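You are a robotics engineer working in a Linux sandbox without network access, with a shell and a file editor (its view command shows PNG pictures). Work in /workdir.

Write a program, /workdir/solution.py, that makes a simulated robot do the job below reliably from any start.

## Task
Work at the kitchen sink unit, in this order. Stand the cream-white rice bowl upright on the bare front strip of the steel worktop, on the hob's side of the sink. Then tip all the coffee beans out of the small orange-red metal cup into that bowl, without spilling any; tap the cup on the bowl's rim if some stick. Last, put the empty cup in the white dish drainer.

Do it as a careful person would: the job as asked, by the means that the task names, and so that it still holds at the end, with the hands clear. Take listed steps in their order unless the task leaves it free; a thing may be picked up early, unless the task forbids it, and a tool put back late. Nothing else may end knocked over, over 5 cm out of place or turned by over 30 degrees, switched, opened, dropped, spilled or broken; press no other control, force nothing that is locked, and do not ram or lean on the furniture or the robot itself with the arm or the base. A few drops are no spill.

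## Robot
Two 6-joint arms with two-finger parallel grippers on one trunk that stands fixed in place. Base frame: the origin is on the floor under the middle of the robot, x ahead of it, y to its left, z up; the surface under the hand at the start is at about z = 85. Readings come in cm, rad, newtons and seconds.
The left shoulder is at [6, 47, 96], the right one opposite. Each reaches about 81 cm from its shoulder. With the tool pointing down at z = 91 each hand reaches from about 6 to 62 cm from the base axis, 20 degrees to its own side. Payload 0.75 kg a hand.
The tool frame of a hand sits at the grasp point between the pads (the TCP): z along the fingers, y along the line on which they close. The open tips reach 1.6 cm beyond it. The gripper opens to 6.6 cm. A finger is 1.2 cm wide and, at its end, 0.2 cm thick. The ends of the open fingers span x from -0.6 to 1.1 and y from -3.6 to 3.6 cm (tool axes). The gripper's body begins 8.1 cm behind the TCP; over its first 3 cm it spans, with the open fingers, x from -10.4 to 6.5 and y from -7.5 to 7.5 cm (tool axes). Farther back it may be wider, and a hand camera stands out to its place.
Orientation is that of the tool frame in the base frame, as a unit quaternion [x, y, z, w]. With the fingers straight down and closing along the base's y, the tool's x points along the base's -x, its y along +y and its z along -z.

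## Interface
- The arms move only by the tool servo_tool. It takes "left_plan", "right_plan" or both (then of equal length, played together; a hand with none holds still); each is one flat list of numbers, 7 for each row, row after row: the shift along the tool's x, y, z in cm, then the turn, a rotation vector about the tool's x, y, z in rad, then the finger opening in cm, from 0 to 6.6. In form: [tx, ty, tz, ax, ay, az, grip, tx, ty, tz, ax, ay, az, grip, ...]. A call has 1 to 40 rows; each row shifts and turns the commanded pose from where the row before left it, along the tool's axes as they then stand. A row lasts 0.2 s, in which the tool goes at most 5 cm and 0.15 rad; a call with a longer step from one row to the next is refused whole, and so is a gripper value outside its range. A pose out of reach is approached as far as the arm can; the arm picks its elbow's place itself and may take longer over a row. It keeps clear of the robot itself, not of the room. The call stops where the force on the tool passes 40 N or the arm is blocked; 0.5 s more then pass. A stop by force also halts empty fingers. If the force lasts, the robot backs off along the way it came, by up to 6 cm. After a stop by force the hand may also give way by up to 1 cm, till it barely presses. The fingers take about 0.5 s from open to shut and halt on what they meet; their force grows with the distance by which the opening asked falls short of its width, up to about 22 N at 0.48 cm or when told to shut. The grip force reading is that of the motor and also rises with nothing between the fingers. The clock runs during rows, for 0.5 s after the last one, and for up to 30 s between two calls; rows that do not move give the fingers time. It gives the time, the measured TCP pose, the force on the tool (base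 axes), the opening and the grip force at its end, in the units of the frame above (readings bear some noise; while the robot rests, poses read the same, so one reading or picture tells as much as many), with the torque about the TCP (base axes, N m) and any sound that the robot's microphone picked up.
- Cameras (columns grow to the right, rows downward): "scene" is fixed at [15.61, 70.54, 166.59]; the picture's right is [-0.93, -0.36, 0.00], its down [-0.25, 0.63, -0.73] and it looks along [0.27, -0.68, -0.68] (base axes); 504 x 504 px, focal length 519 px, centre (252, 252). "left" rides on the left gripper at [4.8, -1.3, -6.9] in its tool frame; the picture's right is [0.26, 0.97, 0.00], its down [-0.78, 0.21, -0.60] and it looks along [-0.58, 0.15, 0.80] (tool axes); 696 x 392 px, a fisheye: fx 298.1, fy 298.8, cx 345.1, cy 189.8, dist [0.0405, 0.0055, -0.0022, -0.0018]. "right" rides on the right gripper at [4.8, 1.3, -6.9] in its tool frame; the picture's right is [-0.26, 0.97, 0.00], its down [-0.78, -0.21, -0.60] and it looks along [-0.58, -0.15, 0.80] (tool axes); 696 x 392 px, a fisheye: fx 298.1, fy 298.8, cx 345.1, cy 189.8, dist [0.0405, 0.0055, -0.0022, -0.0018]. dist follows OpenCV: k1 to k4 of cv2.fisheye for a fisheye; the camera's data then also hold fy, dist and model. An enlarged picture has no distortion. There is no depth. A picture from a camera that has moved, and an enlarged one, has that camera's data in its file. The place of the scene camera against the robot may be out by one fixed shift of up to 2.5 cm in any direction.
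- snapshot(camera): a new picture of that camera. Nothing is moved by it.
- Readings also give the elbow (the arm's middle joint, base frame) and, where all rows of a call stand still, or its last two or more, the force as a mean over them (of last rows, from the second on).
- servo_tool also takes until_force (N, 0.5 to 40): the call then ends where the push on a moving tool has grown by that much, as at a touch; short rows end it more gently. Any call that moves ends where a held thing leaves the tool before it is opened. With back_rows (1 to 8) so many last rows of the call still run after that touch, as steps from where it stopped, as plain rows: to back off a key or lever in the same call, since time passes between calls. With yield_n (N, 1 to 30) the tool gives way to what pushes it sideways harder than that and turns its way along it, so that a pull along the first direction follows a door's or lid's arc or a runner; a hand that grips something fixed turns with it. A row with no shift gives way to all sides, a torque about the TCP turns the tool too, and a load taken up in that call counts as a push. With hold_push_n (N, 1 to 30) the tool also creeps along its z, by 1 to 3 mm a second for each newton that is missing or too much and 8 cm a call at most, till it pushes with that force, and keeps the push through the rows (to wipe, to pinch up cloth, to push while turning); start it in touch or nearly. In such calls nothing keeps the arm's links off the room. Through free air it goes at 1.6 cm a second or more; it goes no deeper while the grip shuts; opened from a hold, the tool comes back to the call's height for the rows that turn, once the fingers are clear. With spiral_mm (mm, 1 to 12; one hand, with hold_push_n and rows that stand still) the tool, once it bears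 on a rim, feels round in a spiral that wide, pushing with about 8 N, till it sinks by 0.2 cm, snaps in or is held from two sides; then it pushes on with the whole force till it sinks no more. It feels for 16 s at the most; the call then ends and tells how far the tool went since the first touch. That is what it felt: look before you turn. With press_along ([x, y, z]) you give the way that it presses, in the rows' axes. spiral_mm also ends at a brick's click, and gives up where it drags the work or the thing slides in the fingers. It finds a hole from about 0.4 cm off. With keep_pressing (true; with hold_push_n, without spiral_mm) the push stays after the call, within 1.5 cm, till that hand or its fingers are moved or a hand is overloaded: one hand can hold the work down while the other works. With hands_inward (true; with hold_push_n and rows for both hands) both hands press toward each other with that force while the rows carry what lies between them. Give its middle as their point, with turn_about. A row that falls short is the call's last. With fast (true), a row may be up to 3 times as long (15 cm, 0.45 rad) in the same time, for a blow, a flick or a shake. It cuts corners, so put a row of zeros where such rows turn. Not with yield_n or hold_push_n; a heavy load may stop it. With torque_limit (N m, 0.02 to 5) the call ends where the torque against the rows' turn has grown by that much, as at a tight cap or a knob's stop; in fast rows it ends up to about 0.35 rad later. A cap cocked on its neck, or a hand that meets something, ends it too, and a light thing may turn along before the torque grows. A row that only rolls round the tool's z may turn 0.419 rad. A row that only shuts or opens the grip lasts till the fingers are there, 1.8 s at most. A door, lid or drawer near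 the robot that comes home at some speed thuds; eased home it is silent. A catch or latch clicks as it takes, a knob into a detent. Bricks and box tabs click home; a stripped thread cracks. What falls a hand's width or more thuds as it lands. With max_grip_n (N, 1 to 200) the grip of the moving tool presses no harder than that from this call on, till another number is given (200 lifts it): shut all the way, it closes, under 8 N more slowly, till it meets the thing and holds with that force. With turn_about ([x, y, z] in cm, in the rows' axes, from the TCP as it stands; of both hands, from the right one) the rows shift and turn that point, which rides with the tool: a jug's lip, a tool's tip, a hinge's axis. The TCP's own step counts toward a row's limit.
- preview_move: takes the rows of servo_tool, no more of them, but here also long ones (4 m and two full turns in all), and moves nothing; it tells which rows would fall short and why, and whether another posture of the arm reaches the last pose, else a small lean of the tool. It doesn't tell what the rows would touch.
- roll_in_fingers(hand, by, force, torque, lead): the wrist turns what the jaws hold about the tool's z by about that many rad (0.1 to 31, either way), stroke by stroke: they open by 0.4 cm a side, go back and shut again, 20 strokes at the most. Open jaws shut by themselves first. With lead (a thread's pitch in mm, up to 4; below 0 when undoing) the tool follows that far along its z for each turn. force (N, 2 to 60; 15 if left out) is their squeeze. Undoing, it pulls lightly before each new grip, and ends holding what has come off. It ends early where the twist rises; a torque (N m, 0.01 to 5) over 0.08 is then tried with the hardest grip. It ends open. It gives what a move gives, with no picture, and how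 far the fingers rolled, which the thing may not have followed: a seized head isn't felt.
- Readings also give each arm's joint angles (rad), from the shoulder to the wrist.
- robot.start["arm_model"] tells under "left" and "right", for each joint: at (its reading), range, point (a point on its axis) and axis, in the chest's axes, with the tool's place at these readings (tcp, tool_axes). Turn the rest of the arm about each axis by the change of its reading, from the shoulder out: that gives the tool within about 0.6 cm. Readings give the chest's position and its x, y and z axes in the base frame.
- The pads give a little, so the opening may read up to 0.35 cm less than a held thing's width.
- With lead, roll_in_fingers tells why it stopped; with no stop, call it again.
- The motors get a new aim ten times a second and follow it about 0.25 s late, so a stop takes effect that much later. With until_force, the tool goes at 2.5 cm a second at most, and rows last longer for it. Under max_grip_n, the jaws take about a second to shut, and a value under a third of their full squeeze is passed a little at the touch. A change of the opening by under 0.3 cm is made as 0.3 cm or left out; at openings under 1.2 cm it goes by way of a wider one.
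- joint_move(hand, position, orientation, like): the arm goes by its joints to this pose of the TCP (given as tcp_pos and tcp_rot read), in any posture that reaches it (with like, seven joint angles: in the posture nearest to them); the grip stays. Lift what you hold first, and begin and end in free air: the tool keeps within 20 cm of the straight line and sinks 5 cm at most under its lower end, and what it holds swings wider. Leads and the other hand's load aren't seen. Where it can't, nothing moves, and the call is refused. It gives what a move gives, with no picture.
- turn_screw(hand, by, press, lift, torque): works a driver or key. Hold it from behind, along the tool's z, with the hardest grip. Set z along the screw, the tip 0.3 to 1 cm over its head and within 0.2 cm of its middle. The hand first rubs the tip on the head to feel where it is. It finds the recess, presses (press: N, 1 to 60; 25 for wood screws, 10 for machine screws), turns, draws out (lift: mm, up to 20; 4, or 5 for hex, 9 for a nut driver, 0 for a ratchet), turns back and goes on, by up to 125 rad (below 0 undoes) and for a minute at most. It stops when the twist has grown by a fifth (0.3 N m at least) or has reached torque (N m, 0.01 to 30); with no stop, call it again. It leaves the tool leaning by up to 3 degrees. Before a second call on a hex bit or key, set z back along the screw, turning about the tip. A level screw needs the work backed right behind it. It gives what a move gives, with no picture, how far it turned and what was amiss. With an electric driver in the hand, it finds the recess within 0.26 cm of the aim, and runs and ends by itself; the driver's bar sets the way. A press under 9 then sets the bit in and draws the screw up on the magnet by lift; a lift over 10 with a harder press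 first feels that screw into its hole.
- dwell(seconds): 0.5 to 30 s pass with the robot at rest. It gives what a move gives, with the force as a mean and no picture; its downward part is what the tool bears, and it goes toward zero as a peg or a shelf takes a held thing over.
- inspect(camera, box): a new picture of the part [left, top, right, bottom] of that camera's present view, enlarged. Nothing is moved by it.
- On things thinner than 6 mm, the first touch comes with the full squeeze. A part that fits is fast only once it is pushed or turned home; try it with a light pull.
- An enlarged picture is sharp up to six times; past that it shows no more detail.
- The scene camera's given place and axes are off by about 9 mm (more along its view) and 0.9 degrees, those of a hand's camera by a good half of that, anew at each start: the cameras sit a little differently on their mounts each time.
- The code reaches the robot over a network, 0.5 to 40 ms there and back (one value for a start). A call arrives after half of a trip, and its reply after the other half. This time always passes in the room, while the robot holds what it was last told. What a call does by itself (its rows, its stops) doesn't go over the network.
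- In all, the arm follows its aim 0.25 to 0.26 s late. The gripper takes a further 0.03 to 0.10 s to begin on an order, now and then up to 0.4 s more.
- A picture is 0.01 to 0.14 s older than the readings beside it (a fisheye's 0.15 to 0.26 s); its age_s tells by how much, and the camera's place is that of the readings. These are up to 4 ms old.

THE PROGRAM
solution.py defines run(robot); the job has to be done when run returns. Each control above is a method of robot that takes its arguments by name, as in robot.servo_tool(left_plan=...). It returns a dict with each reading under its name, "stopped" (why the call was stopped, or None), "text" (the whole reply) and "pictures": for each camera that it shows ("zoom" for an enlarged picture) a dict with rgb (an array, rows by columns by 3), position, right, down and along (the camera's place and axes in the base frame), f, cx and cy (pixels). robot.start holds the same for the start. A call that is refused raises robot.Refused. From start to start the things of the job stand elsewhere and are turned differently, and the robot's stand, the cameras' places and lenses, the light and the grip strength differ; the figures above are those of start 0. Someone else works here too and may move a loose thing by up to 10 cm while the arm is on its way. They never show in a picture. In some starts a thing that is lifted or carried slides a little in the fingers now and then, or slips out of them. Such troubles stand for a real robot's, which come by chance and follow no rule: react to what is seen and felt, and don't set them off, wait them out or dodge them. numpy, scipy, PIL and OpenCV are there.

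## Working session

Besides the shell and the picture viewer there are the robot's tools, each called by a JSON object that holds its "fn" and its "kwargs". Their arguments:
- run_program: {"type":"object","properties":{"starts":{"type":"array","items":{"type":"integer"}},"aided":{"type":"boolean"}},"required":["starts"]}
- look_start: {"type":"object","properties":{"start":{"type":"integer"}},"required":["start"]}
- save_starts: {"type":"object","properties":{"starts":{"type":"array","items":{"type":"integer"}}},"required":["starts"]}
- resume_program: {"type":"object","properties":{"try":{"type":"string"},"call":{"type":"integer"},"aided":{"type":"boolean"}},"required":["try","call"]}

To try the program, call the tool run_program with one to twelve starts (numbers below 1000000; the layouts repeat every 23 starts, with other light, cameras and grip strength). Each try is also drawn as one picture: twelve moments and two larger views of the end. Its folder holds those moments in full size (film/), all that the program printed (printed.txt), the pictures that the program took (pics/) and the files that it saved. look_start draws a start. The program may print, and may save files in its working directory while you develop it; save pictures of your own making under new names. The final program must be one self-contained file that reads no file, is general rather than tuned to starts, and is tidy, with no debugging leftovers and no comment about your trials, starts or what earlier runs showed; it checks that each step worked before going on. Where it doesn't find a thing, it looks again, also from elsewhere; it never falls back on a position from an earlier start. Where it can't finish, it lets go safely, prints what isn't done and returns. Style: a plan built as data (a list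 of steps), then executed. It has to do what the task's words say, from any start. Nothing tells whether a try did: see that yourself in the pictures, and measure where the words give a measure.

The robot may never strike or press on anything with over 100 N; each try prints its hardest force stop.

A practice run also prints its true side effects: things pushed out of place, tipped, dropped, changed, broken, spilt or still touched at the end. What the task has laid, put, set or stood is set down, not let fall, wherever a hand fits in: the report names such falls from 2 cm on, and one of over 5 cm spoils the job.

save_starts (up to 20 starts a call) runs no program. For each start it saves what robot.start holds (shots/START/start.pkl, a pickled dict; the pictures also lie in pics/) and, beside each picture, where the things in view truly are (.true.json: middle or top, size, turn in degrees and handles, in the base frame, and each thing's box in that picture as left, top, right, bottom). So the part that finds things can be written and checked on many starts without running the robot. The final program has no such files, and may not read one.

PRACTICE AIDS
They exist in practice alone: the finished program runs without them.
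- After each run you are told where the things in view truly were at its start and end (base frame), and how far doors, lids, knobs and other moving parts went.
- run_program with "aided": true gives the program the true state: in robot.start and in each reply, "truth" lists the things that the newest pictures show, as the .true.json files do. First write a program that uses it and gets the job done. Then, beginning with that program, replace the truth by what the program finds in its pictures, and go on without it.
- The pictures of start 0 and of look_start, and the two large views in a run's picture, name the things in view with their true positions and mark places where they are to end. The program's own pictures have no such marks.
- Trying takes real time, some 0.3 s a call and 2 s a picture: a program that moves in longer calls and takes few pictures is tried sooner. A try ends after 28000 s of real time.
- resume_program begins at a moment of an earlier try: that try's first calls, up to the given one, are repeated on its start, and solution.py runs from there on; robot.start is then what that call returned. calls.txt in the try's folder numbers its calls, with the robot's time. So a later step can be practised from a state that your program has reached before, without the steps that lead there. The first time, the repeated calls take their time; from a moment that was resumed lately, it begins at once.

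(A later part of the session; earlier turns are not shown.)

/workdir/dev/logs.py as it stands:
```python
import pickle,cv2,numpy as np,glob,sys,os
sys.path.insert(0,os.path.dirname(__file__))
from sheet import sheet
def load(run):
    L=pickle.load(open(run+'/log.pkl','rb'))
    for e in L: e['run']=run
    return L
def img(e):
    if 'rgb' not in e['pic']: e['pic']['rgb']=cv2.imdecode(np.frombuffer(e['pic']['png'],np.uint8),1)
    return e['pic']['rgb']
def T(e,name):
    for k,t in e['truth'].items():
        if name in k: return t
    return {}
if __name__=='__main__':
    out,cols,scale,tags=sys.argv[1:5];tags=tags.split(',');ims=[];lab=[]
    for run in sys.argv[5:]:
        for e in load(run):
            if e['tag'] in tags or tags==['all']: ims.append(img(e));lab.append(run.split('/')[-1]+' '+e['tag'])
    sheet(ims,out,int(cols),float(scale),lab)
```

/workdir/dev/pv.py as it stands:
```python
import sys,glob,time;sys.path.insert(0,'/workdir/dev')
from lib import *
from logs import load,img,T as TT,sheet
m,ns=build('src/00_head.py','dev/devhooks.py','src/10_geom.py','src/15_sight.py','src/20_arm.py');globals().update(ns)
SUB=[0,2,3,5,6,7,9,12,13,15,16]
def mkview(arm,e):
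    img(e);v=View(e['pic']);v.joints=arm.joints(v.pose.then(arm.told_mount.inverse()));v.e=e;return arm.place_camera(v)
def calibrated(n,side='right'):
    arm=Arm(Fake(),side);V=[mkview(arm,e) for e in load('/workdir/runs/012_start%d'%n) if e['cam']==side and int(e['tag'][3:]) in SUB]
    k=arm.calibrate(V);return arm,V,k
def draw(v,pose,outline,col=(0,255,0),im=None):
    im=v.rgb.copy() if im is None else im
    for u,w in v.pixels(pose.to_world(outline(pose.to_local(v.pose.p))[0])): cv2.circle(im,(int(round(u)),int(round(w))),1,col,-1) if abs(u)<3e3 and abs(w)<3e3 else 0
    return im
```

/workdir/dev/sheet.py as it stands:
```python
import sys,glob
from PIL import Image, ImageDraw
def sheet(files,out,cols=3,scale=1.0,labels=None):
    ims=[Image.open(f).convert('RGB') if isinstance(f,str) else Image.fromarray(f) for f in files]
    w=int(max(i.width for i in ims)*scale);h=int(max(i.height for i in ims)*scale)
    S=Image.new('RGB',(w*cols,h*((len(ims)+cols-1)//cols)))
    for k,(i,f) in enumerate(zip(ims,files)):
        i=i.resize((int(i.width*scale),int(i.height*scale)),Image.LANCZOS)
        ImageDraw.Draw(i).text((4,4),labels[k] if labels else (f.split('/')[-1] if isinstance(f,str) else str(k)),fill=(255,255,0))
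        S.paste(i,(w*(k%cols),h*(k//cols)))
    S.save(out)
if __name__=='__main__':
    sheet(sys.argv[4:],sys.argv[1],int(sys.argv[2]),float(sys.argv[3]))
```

View /tmp/a.png

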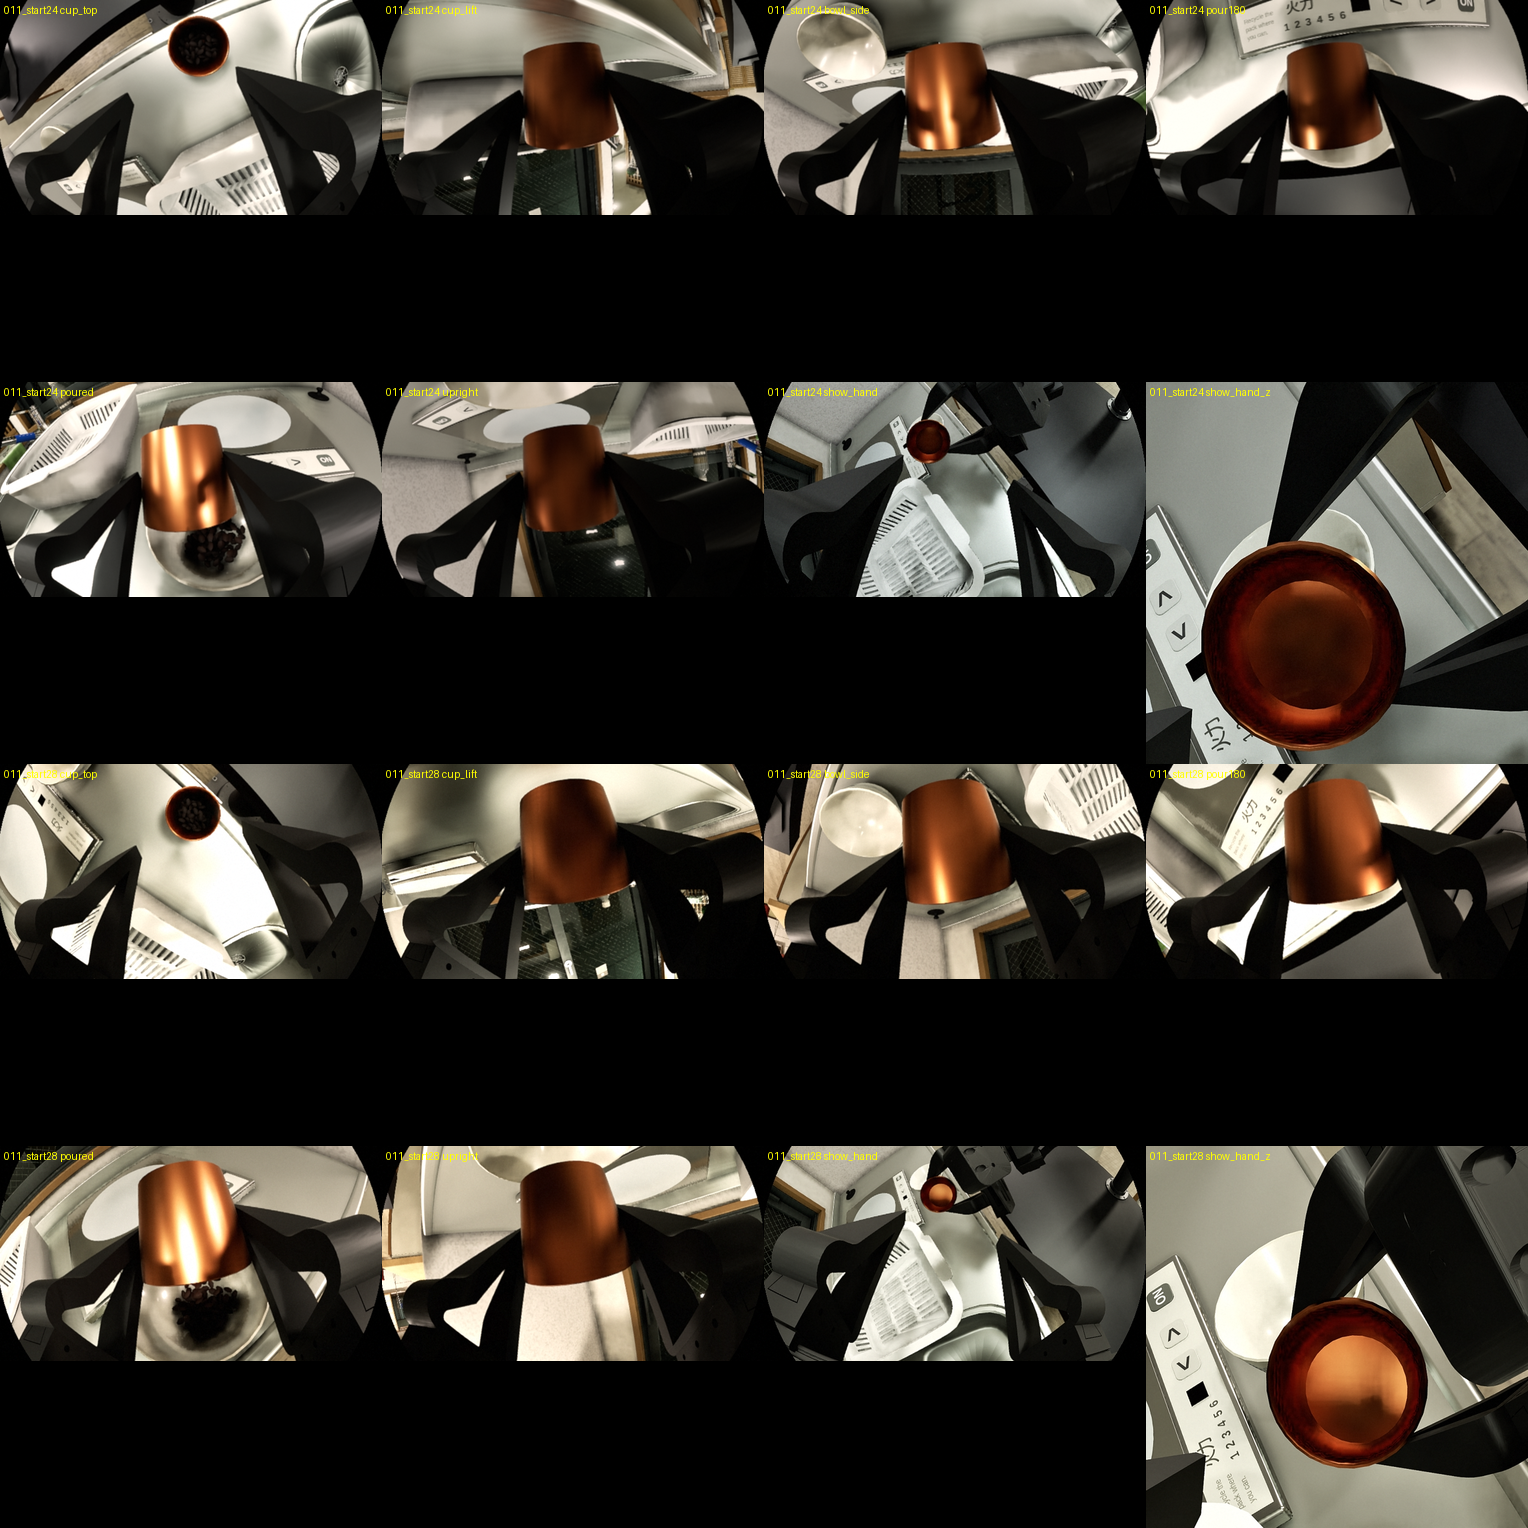

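```bash
cd /workdir && python3 dev/logs.py /tmp/a.png 4 0.55 bowl_top,bowl_pre,bowl_lift,bowl_over runs/011_start24 runs/011_start28 runs/011_start31 runs/011_start36 && cp /tmp/a.png /tmp/b.png && python3 dev/t8.py 2>&1 | cut -c1-330
```

```text
24 right SURVEY dr [-0.09  0.14  0.23] 0.81 bowl [-0.07 -0.    0.37] cup [-0.03 -0.22  0.34] 6 5 0.96
    bowl_top [0.06 0.05 0.24] 3 [0.96]    bowl_pre [0.11 0.09 0.18] 3 [0.93]    bowl_set [ 0.25 -0.19  0.06] 1 [0.79]    bowl_side [ 0.35 -0.42  0.06] 0 [0.97]
    cup_top [ 0.11 -0.12  0.69] 1 [1.]   pre8/1 [-0.23 -0.24  0.45] 7 [0.96]   pre8/2 [-0.15 -0.2   0.42] 6 [0.89 0.95]
    p_lift [-0.1 -0.1  0.3] 6 5 [0.8] l_side [-0.  -0.1  0.3] 33 33 [0.81] pour90 [ 0.2 -0.1  0.4] 63 64 [0.79] our180 [ 0.2 -0.1  0.3] 76 75 [0.87] poured [ 0.1 -0.1  0.3] 137 137 [0.85] pright [ 0.1 -0.   0.2] 4 3 [0.8] held [-2.57 -0.06  0.83]
26 right SURVEY dr [-0.19 -0.04 -0.29] 0.86 bowl [-0.23 -0.15 -0.13] cup [-0.21 -0.15 -0.07] 1 0 1.00
    bowl_top [-0.26 -0.22 -0.08] 2 [0.96]    bowl_pre [-10.99  23.99  -0.66] 2 [0.56]    bowl_set [-0.25 -0.18 -0.36] 1 [0.78]    bowl_side [-0.17 -0.44 -0.46] 0 [0.76]
    cup_top [-0.17 -0.08  0.24] 2 [1.]   pre8/1 [-0.42 -0.18 -0.08] 0 [0.76]   pre8/2 [-0.35 -0.13  0.18] 7 [1.   0.68]
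    p_lift [-0.3 -0.2 -0. ] 1 1 [0.95] l_side [-0.3 -0.2 -0.2] 31 30 [0.83] pour90 [-0.3 -0.2 -0.1] 58 59 [0.74] our180 [-0.3 -0.2 -0.2] 68 68 [0.96] poured [-0.2 -0.1 -0.1] 132 132 [0.83] pright [-0.3 -0.2 -0.2] 3 2 [0.83] held [-1.17  0.02 -1.36]
27 right SURVEY dr [-0.63 -0.44  0.23] 0.80 bowl [-0.66 -0.53  0.37] cup [-0.64 -0.45  0.3 ] 1 0 0.98
    bowl_top [-0.41 -0.4   0.11] 3 [0.83]    bowl_pre [-0.73 -0.58  0.43] 2 [0.75]    bowl_set [-0.76 -0.48 -0.01] 1 [0.9]    bowl_side [-0.85 -0.35  0.27] 0 [0.76]
    cup_top [-0.63 -0.39  0.59] 1 [1.]   pre8/1 [-0.92 -0.48  0.26] 1 [0.69]   pre8/2 [-0.71 -0.48  0.28] 1 [0.9 0.7]
    p_lift [-0.9 -0.4  0.2] 2 2 [0.71] l_side [-1.  -0.4  0.4] 30 30 [0.72] pour90 [-1.1 -0.6  0.3] 61 60 [0.71] our180 [-0.9 -0.6  0.4] 68 67 [0.7] poured [-1.2 -0.5  0.3] 135 134 [0.73] pright [-1.1 -0.4  0.2] 7 7 [0.73] held [-0.07  0.08 -2.25]
28 right SURVEY dr [0.21 0.44 0.17] 0.70 bowl [0.3  0.32 0.24] cup [0.26 0.22 0.11] 6 6 0.97
    bowl_top [0.22 0.26 0.33] 2 [1.]    bowl_pre [0.27 0.2  0.31] 2 [0.86]    bowl_set [0.38 0.19 0.01] 1 [0.85]    bowl_side [0.26 0.23 0.09] 1 [0.89]
    cup_top [0.46 0.3  0.45] 0 [1.]   pre8/1 [0.16 0.23 0.17] 6 [0.94]   pre8/2 [0.15 0.23 0.18] 7 [0.99 0.94]
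    p_lift [ 0.4  0.4 -0. ] 7 6 [0.94] l_side [0.1 0.4 0.2] 37 36 [0.97] pour90 [0.3 0.2 0.3] 57 56 [0.83] our180 [0.4 0.3 0.3] 68 66 [0.96] poured [0.3 0.4 0.4] 131 129 [0.93] pright [0.2 0.3 0.2] 8 7 [0.88] held [-1.51 -0.07 -0.51]
29 right SURVEY dr [ 0.46  0.26 -0.29] 0.71 bowl [ 0.35  0.32 -0.08] cup [ 0.31  0.12 -0.1 ] 5 5 1.00
    bowl_top [0.27 0.21 0.03] 1 [0.94]    bowl_pre [ 0.5   0.36 -0.3 ] 3 [0.85]    bowl_set [ 0.47  0.19 -0.15] 0 [0.79]    bowl_side [ 0.44  0.02 -0.28] 1 [0.97]
    cup_top [0.5  0.13 0.15] 0 [1.]   pre8/1 [ 0.11  0.05 -0.09] 6 [0.94]   pre8/2 [ 0.25  0.08 -0.14] 6 [0.96 0.94]
    p_lift [ 0.3  0.2 -0.2] 6 6 [0.79] l_side [ 0.4  0.1 -0.1] 36 34 [0.91] pour90 [ 0.5  0.1 -0.1] 58 58 [0.89] our180 [ 0.5  0.1 -0.1] 75 73 [0.84] poured [ 0.5  0.1 -0. ] 135 134 [0.93] pright [ 0.4  0.2 -0.1] 12 11 [0.79] held [-2.58 -0.1  -0.41]
30 right SURVEY dr [-0.19 -0.05 -0.41] 0.84 bowl [-0.29 -0.19 -0.21] cup [-0.23 -0.11 -0.08] 7 6 1.00
    bowl_top [-0.18 -0.09 -0.26] 2 [1.]    bowl_pre [-0.38 -0.13 -0.41] 2 [0.86]    bowl_set [-0.15 -0.2  -0.36] 1 [0.86]    bowl_side [-0.32 -0.28 -0.24] 1 [0.88]
    cup_top [-0.13 -0.16 -0.02] 4 [1.]   pre8/1 [-0.29 -0.15 -0.06] 7 [0.89]   pre8/2 [-0.25 -0.09 -0.08] 6 [1.   0.91]
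    p_lift [-0.1 -0.1  0. ] 7 7 [0.86] l_side [-0.1 -0.1 -0.1] 36 36 [0.83] pour90 [-0.3 -0.  -0.1] 61 61 [0.93] our180 [-0.5 -0.2 -0.1] 71 72 [0.91] poured [-0.4 -0.2 -0.2] 136 136 [0.89] pright [-0.2 -0.1 -0. ] 7 7 [0.82] held [-1.19  0.05 -1.18]
31 right SURVEY dr [ 0.08  0.22 -0.14] 0.81 bowl [0.02 0.1  0.01] cup [ 0.03  0.02 -0.08] 7 5 0.89
    bowl_top [ 0.23  0.25 -0.07] 3 [0.97]    bowl_pre [ 0.04 -0.09  0.11] 2 [0.83]    bowl_set [ 0.14  0.   -0.22] 1 [0.82]    bowl_side [ 0.03  0.02 -0.15] 0 [0.92]
    cup_top [0.23 0.06 0.33] 1 [1.]   pre8/1 [-0.14  0.03 -0.01] 7 [0.96]   pre8/2 [-0.14  0.03  0.01] 7 [0.76 0.96]
    p_lift [ 0.1 -0.1  0. ] 8 6 [0.87] l_side [ 0.1 -0.  -0.1] 38 34 [0.91] pour90 [ 0.2 -0.  -0.1] 61 61 [0.82] our180 [ 0.1 -0.1 -0.1] 73 72 [0.85] poured [ 0.2 -0.1 -0.1] 137 134 [0.94] pright [ 0.2 -0.  -0.1] 4 3 [0.9] held [-2.44  0.03 -0.81]
32 right SURVEY dr [ 0.39  0.55 -0.07] 0.72 bowl [0.36 0.36 0.08] cup [ 0.4   0.18 -0.06] 7 6 0.95
    bowl_top [ 0.63  0.46 -0.13] 3 [0.94]    bowl_pre [-10.45  26.01  -0.64] 2 [0.54]    bowl_set [ 0.64  0.14 -0.14] 1 [0.74]    bowl_side [ 0.49  0.08 -0.04] 1 [0.82]
    cup_top [0.49 0.13 0.18] 3 [0.99]   pre8/1 [ 0.11  0.11 -0.01] 6 [0.87]   pre8/2 [ 0.32  0.16 -0.03] 7 [1.   0.95]
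    p_lift [0.3 0.2 0. ] 5 6 [0.78] l_side [0.4 0.3 0.1] 36 34 [0.85] pour90 [0.5 0.2 0.1] 60 58 [0.89] our180 [0.6 0.2 0.1] 74 71 [0.94] poured [ 0.5  0.3 -0. ] 133 132 [0.87] pright [0.5 0.3 0. ] 10 7 [0.88] held [-2.3  -0.07  0.08]
33 right SURVEY dr [-0.1   0.03 -0.35] 0.78 bowl [-0.14 -0.03 -0.19] cup [-0.14 -0.09  0.05] 2 0 0.98
    bowl_top [-0.28 -0.16 -0.12] 2 [0.99]    bowl_pre [-11.21  25.72  -0.75] 3 [0.49]    bowl_set [-0.11 -0.24 -0.34] 1 [0.75]    bowl_side [-0.06 -0.3  -0.35] 1 [0.89]
    cup_top [-0.11 -0.14  0.3 ] 1 [0.99]   pre8/1 [-0.39 -0.19  0.06] 0 [0.87]   pre8/2 [-0.22 -0.16  0.16] 4 [0.97 0.93]
    p_lift [-0.2 -0.2 -0. ] 3 3 [0.84] l_side [-0.1 -0.3 -0.1] 31 29 [0.89] pour90 [ 0.  -0.2 -0.1] 59 61 [0.66] our180 [ 0.  -0.2 -0.1] 72 70 [0.93] poured [-0.1 -0.1 -0. ] 135 133 [0.94] pright [-0.1 -0.2 -0.2] 4 1 [0.95] held [-1.97 -0.13 -0.64]
36 left SURVEY dr [ 0.28 -0.4   0.17] 0.74 bowl [ 0.19 -0.07  0.36] cup [0.61 0.23 0.72] 6 5 0.81
    bowl_top [0.13 0.01 0.43] 0 [0.9]    bowl_pre [ 0.48 -0.04  0.2 ] 2 [0.86]    bowl_set [ 0.21 -0.05  0.6 ] 1 [0.85]
    cup_top [0.45 0.   0.49] 4 [1.]   pre8/1 [0.07 0.04 0.36] 6 [0.99]   pre8/2 [0.26 0.17 0.26] 6 [0.85 0.88]
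    p_lift [0.2 0.2 0.2] 5 3 [0.83] held [-2.1  -0.12  0.22]
```

View /tmp/b.png

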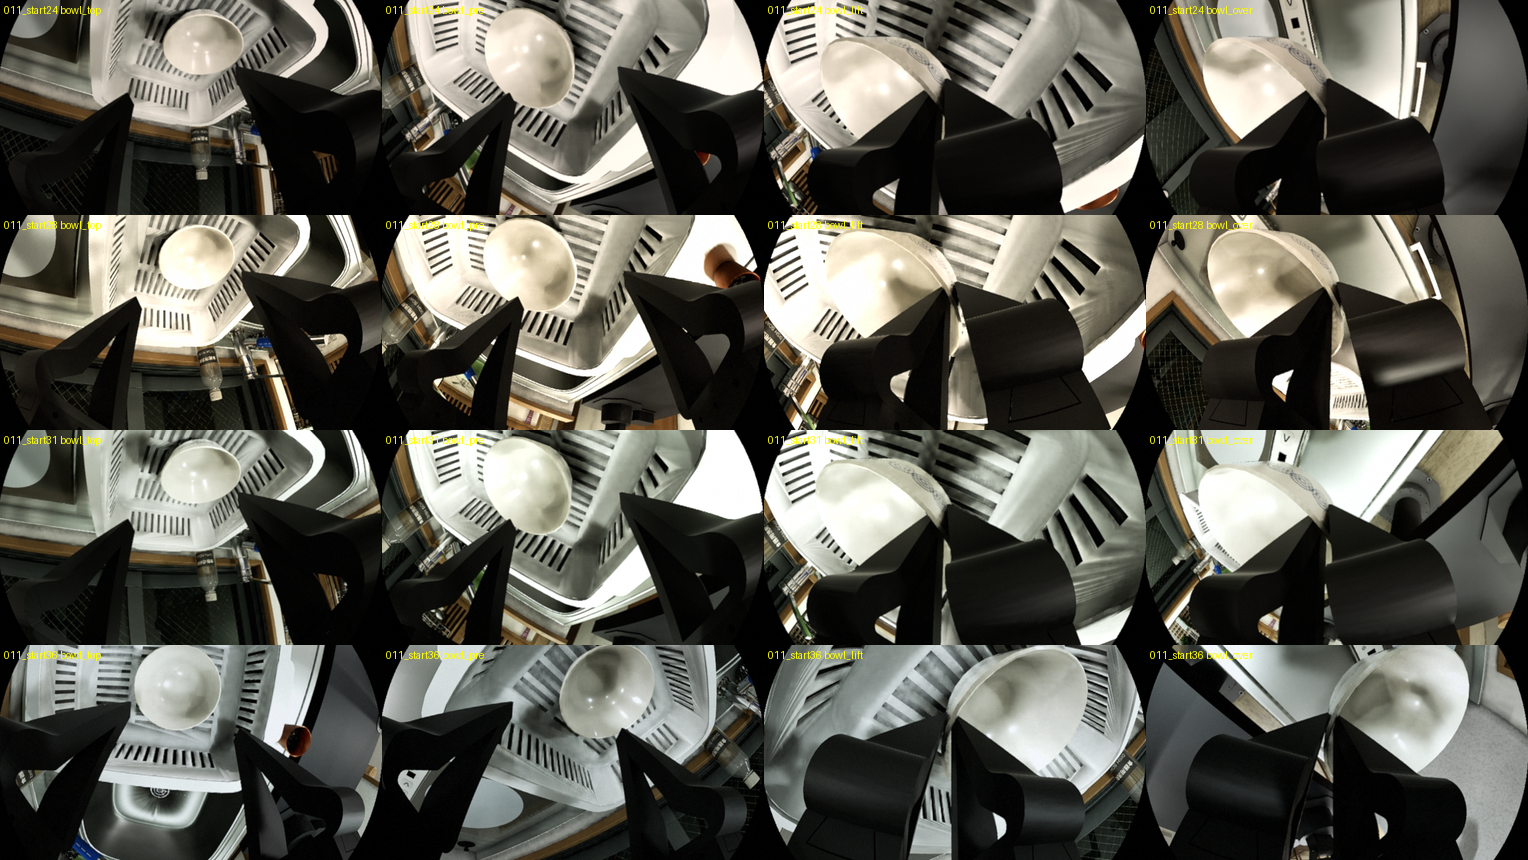

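```bash
cd /workdir && python3 dev/logs.py /tmp/a.png 6 0.42 show_scene,show_hand_z runs/011_start{24,26,27,28,29,30,31,32,33} && python3 - <<'E'
import pickle,json,glob,numpy as np
for n in range(23):
    s=pickle.load(open(f'shots/{n}/start.pkl','rb'));p=s['pictures']['scene']
    t={x['name']:x for x in json.load(open(glob.glob(f'shots/{n}/pics/*scene.true.json')[0]))} if 0 else None
    print(n,np.round(p['position']),round(p['f']),p['rgb'].shape, s['pictures']['right']['rgb'].shape,round(s['pictures']['right']['f']),end=' | ')
    if n%2: print()
E
grep -m1 -o "B \[.*" runs/011_start36/trace.txt; tail -5 runs/011_start36/trace.txt | cut -c1-300
```

```text
0 [ 16.  71. 167.] 519 (504, 504, 3) (392, 696, 3) 298 | 1 [ 65.  57. 156.] 692 (504, 504, 3) (392, 696, 3) 298 | 
2 [  3.  68. 168.] 595 (504, 504, 3) (392, 696, 3) 298 | 3 [ 67.  38. 180.] 692 (504, 504, 3) (392, 696, 3) 298 | 
4 [ 38.  76. 166.] 692 (504, 504, 3) (392, 696, 3) 298 | 5 [ 16.  66. 176.] 542 (504, 504, 3) (392, 696, 3) 298 | 
6 [ 63.  59. 185.] 635 (504, 504, 3) (392, 696, 3) 298 | 7 [ 20.  52. 190.] 556 (504, 504, 3) (392, 696, 3) 298 | 
8 [ 14.  47. 189.] 537 (504, 504, 3) (392, 696, 3) 298 | 9 [ 37.  63. 182.] 692 (504, 504, 3) (392, 696, 3) 298 | 
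10 [ 53.  54. 166.] 621 (504, 504, 3) (392, 696, 3) 298 | 11 [ 36.  80. 158.] 692 (504, 504, 3) (392, 696, 3) 298 | 
12 [ -20. -121.  174.] 692 (504, 504, 3) (392, 696, 3) 298 | 13 [  0. -70. 172.] 454 (504, 504, 3) (392, 696, 3) 298 | 
14 [  9.  62. 177.] 568 (504, 504, 3) (392, 696, 3) 298 | 15 [ 35.  65. 180.] 692 (504, 504, 3) (392, 696, 3) 298 | 
16 [ 34.  73. 170.] 692 (504, 504, 3) (392, 696, 3) 298 | 17 [ -2.  45. 163.] 466 (504, 504, 3) (392, 696, 3) 298 | 
18 [ 20.  72. 170.] 692 (504, 504, 3) (392, 696, 3) 298 | 19 [ 48.  72. 172.] 692 (504, 504, 3) (392, 696, 3) 298 | 
20 [ 52.  76. 166.] 692 (504, 504, 3) (392, 696, 3) 298 | 21 [ 22.  70. 173.] 692 (504, 504, 3) (392, 696, 3) 298 | 
22 [  4.  61. 172.] 537 (504, 504, 3) (392, 696, 3) 298 | B [51.0, 17.9, 89.0] 1 C [27.2, 19.8, 87.7] 5
    l 84.5 p [27.23 20.05 90.27] -aim [ 0.03  0.25 -1.13] -goal [ 0.03  0.25 -1.13] F [-0. -0. -9.] gap 5.49 q [-42.  91. 140.]  B [32.1, -13.2, 88.0] 0 C [28.0, 19.7, 89.7] 3
PIC 13 cup_lift
    l 86.2 p [27.26 19.91 97.19] -aim [ 0.06  0.11 -1.21] -goal [ 0.06  0.11 -1.21] F [ 0. -1. -9.] gap 5.49 q [-43.  99. 132.]  B [32.1, -13.2, 88.0] 0 C [28.0, 19.7, 96.7] 3
pour -7.66258205720586 0 1
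    l 90.3 p [28.83 -3.29 99.54] -aim [-1.27 21.91 -1.46] -goal [-1.27 21.91 -1.46] F [-0.  9.  0.] gap 5.47 q [-41. 113.  86.] ['left hand out of reach, approached as far as the arm can: row 17 (row 17: the arm is stretched; short by 1.7 cm and 0.035 rad)'] B [32.1, -13.2, 88.0] 0 C [28.9, -3.4, 99
```

View /tmp/a.png

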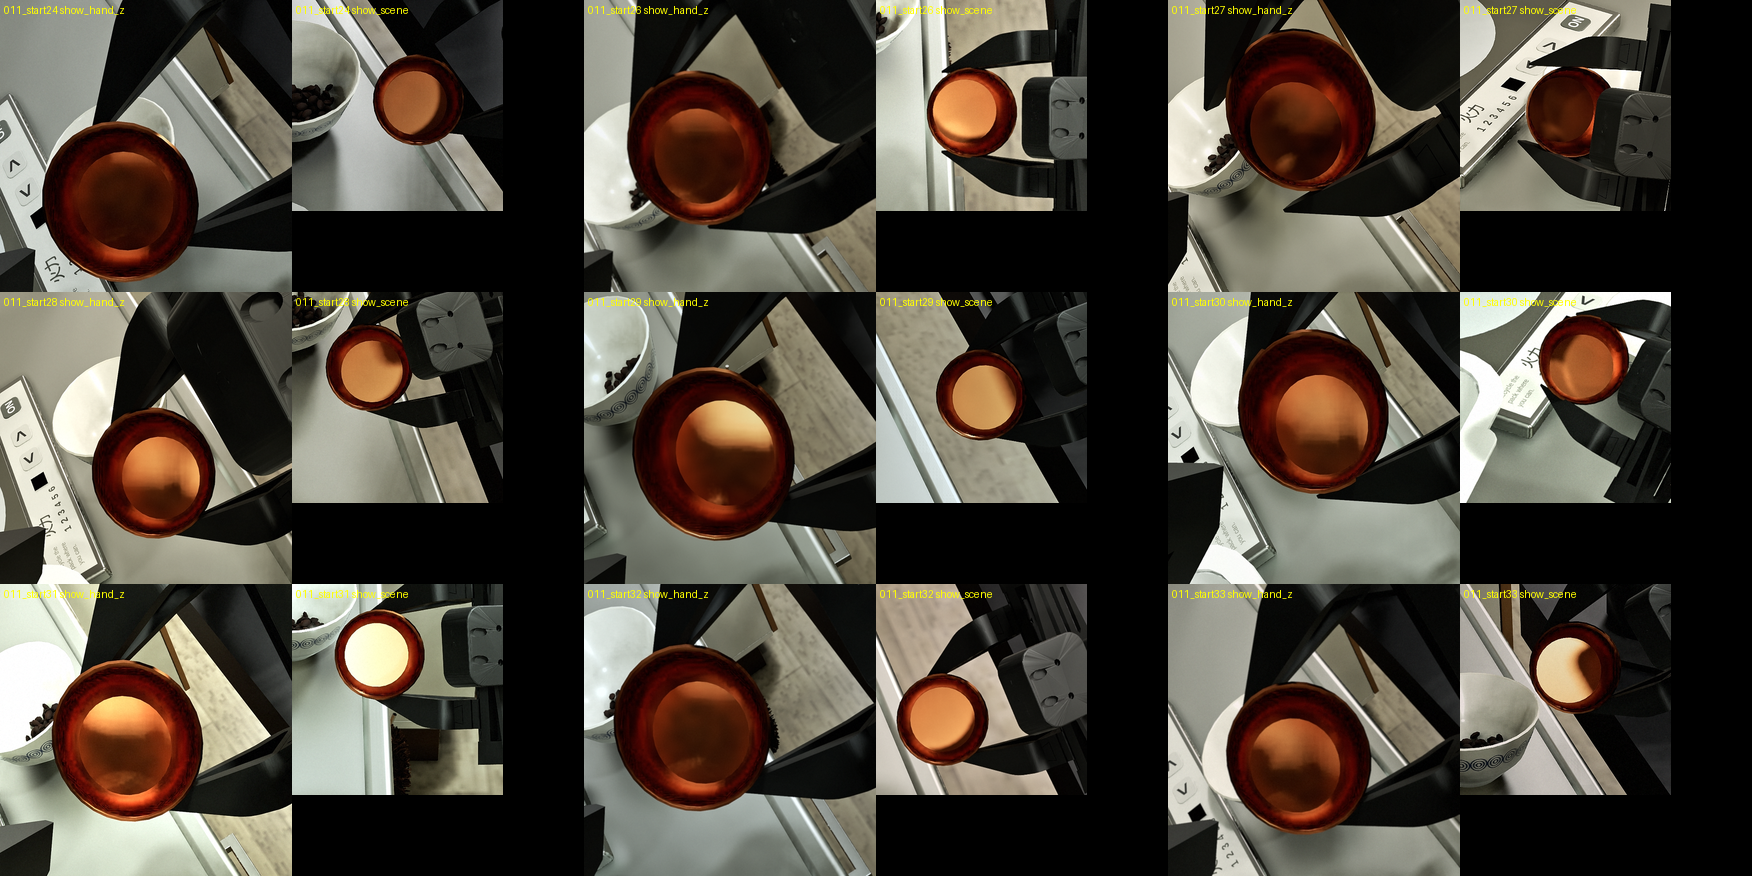

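```bash
cd /workdir && cp -r src src_old && cat dev/t6.py | head -30 && python3 - <<'E'
import pickle,numpy as np
s=pickle.load(open('shots/0/start.pkl','rb'))
m=s['arm_model']['right']
print({k:np.round(v,2).tolist() for k,v in m.items()})
E
```

```text
from pv import *
ims=[]
for n,side in [(24,'right'),(26,'right'),(27,'right'),(28,'right'),(29,'right'),(30,'right'),(31,'right'),(32,'right'),(33,'right'),(36,'right'),(24,'left'),(33,'left'),(36,'left')]:
    t=time.time();arm,V,k=calibrated(n,side);e=V[0].e;t1=time.time()
    _,p=search_outline(V,[[ring(HOB_RING_R,count=160)]],HOB_TOP_Z)
    hob,sh=fit_outline(V,loops_outline([ring(HOB_RING_R)]),Pose(p,np.eye(3)),(1,1,1,2,2,.01))
    loops=[rounded_box(DRAINER_OUTSIDE),rounded_box(DRAINER_INSIDE)];yaws=range(-90,90,3)
    k2,p=search_outline(V,[[l@rot_z(a).T for l in loops] for a in yaws],DRAINER_TOP_Z)
    dr,sd=fit_outline(V,loops_outline(loops),Pose(p,rot_z(yaws[k2])),(1,1,1,1,1,3))
    _,p=search_outline(V,[[ring(BOWL_RIM_R,count=120)]],92)
    bw,sb=fit_outline(V,loops_outline([ring(BOWL_RIM_R)]),Pose(p,np.eye(3)),(1,1,1,3,3,.01))
    g=ground_grid(88);vote=ndimage.gaussian_filter(sum(np.nan_to_num(sample(v.copper,v.pixels(g))) for v in V),6);p=g.reshape(-1,3)[vote.argmax()]
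    cp,sc=fit_outline(V,cup_outline,Pose(p+2*UP,np.eye(3)),(1,1,.5,5,5,.01),'red')
    H=np.array(TT(e,'worktop')['top'])+[25,-2.8,1.6];Dc=np.array(TT(e,'drainer')['centre']);B=np.array(TT(e,'rice bowl')['centre']);C=np.array(TT(e,'bean cup')['centre'])
    est=np.array([hob.p,dr.p,bw.to_world([0,0,-2.95]),cp.to_world([0,0,-2.5])]);tru=np.array([H,at_height(Dc,94.6),B,C])
    w=np.mean([bearing(a-arm.shoulder)-bearing(b-arm.shoulder) for a,b in zip(tru[2:],est[2:])]);est=(est-arm.shoulder)@rot_z(w).T+arm.shoulder
    print(n,side[0],k,'waist %.2f'%w,'err hob,dr,bowl,cup',*(est-tru),'yaw %.1f'%(bearing(dr.R[:,0])+w),'tilt %.1f %.1f/%d'%(angle_between(bw.R[:,2],UP),angle_between(cp.R[:,2],UP),TT(e,'bean cup')['tilt']),'sup',np.array([np.sort(s)[-3:].mean() for s in(sh,sd,sb,sc)]),'vote %.1f'%vote.max(),'t %.1f %.1f'%(t1-t,time.time()-t1))
    if n in(26,29) :
        for v in V[1:9:2]:
            im=draw(v,hob,loops_outline([ring(HOB_RING_R)]));draw(v,dr,loops_outline(loops),(255,0,0),im);draw(v,bw,loops_outline([ring(BOWL_RIM_R)]),(0,0,255),im);draw(v,cp,cup_outline,(0,255,255),im);ims.append(im)
sheet(ims,'/tmp/a.png',3,.9)Traceback (most recent call last):
  File "<stdin>", line 4, in <module>
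    return _wrapfunc(a, 'round', decimals=decimals, out=out)
    return _wrapit(obj, method, *args, **kwds)
    result = getattr(arr, method)(*args, **kwds)
numpy._core._exceptions._UFuncOutputCastingError: Cannot cast ufunc 'multiply' output from dtype('float64') to dtype('bool') with casting rule 'same_kind'
```

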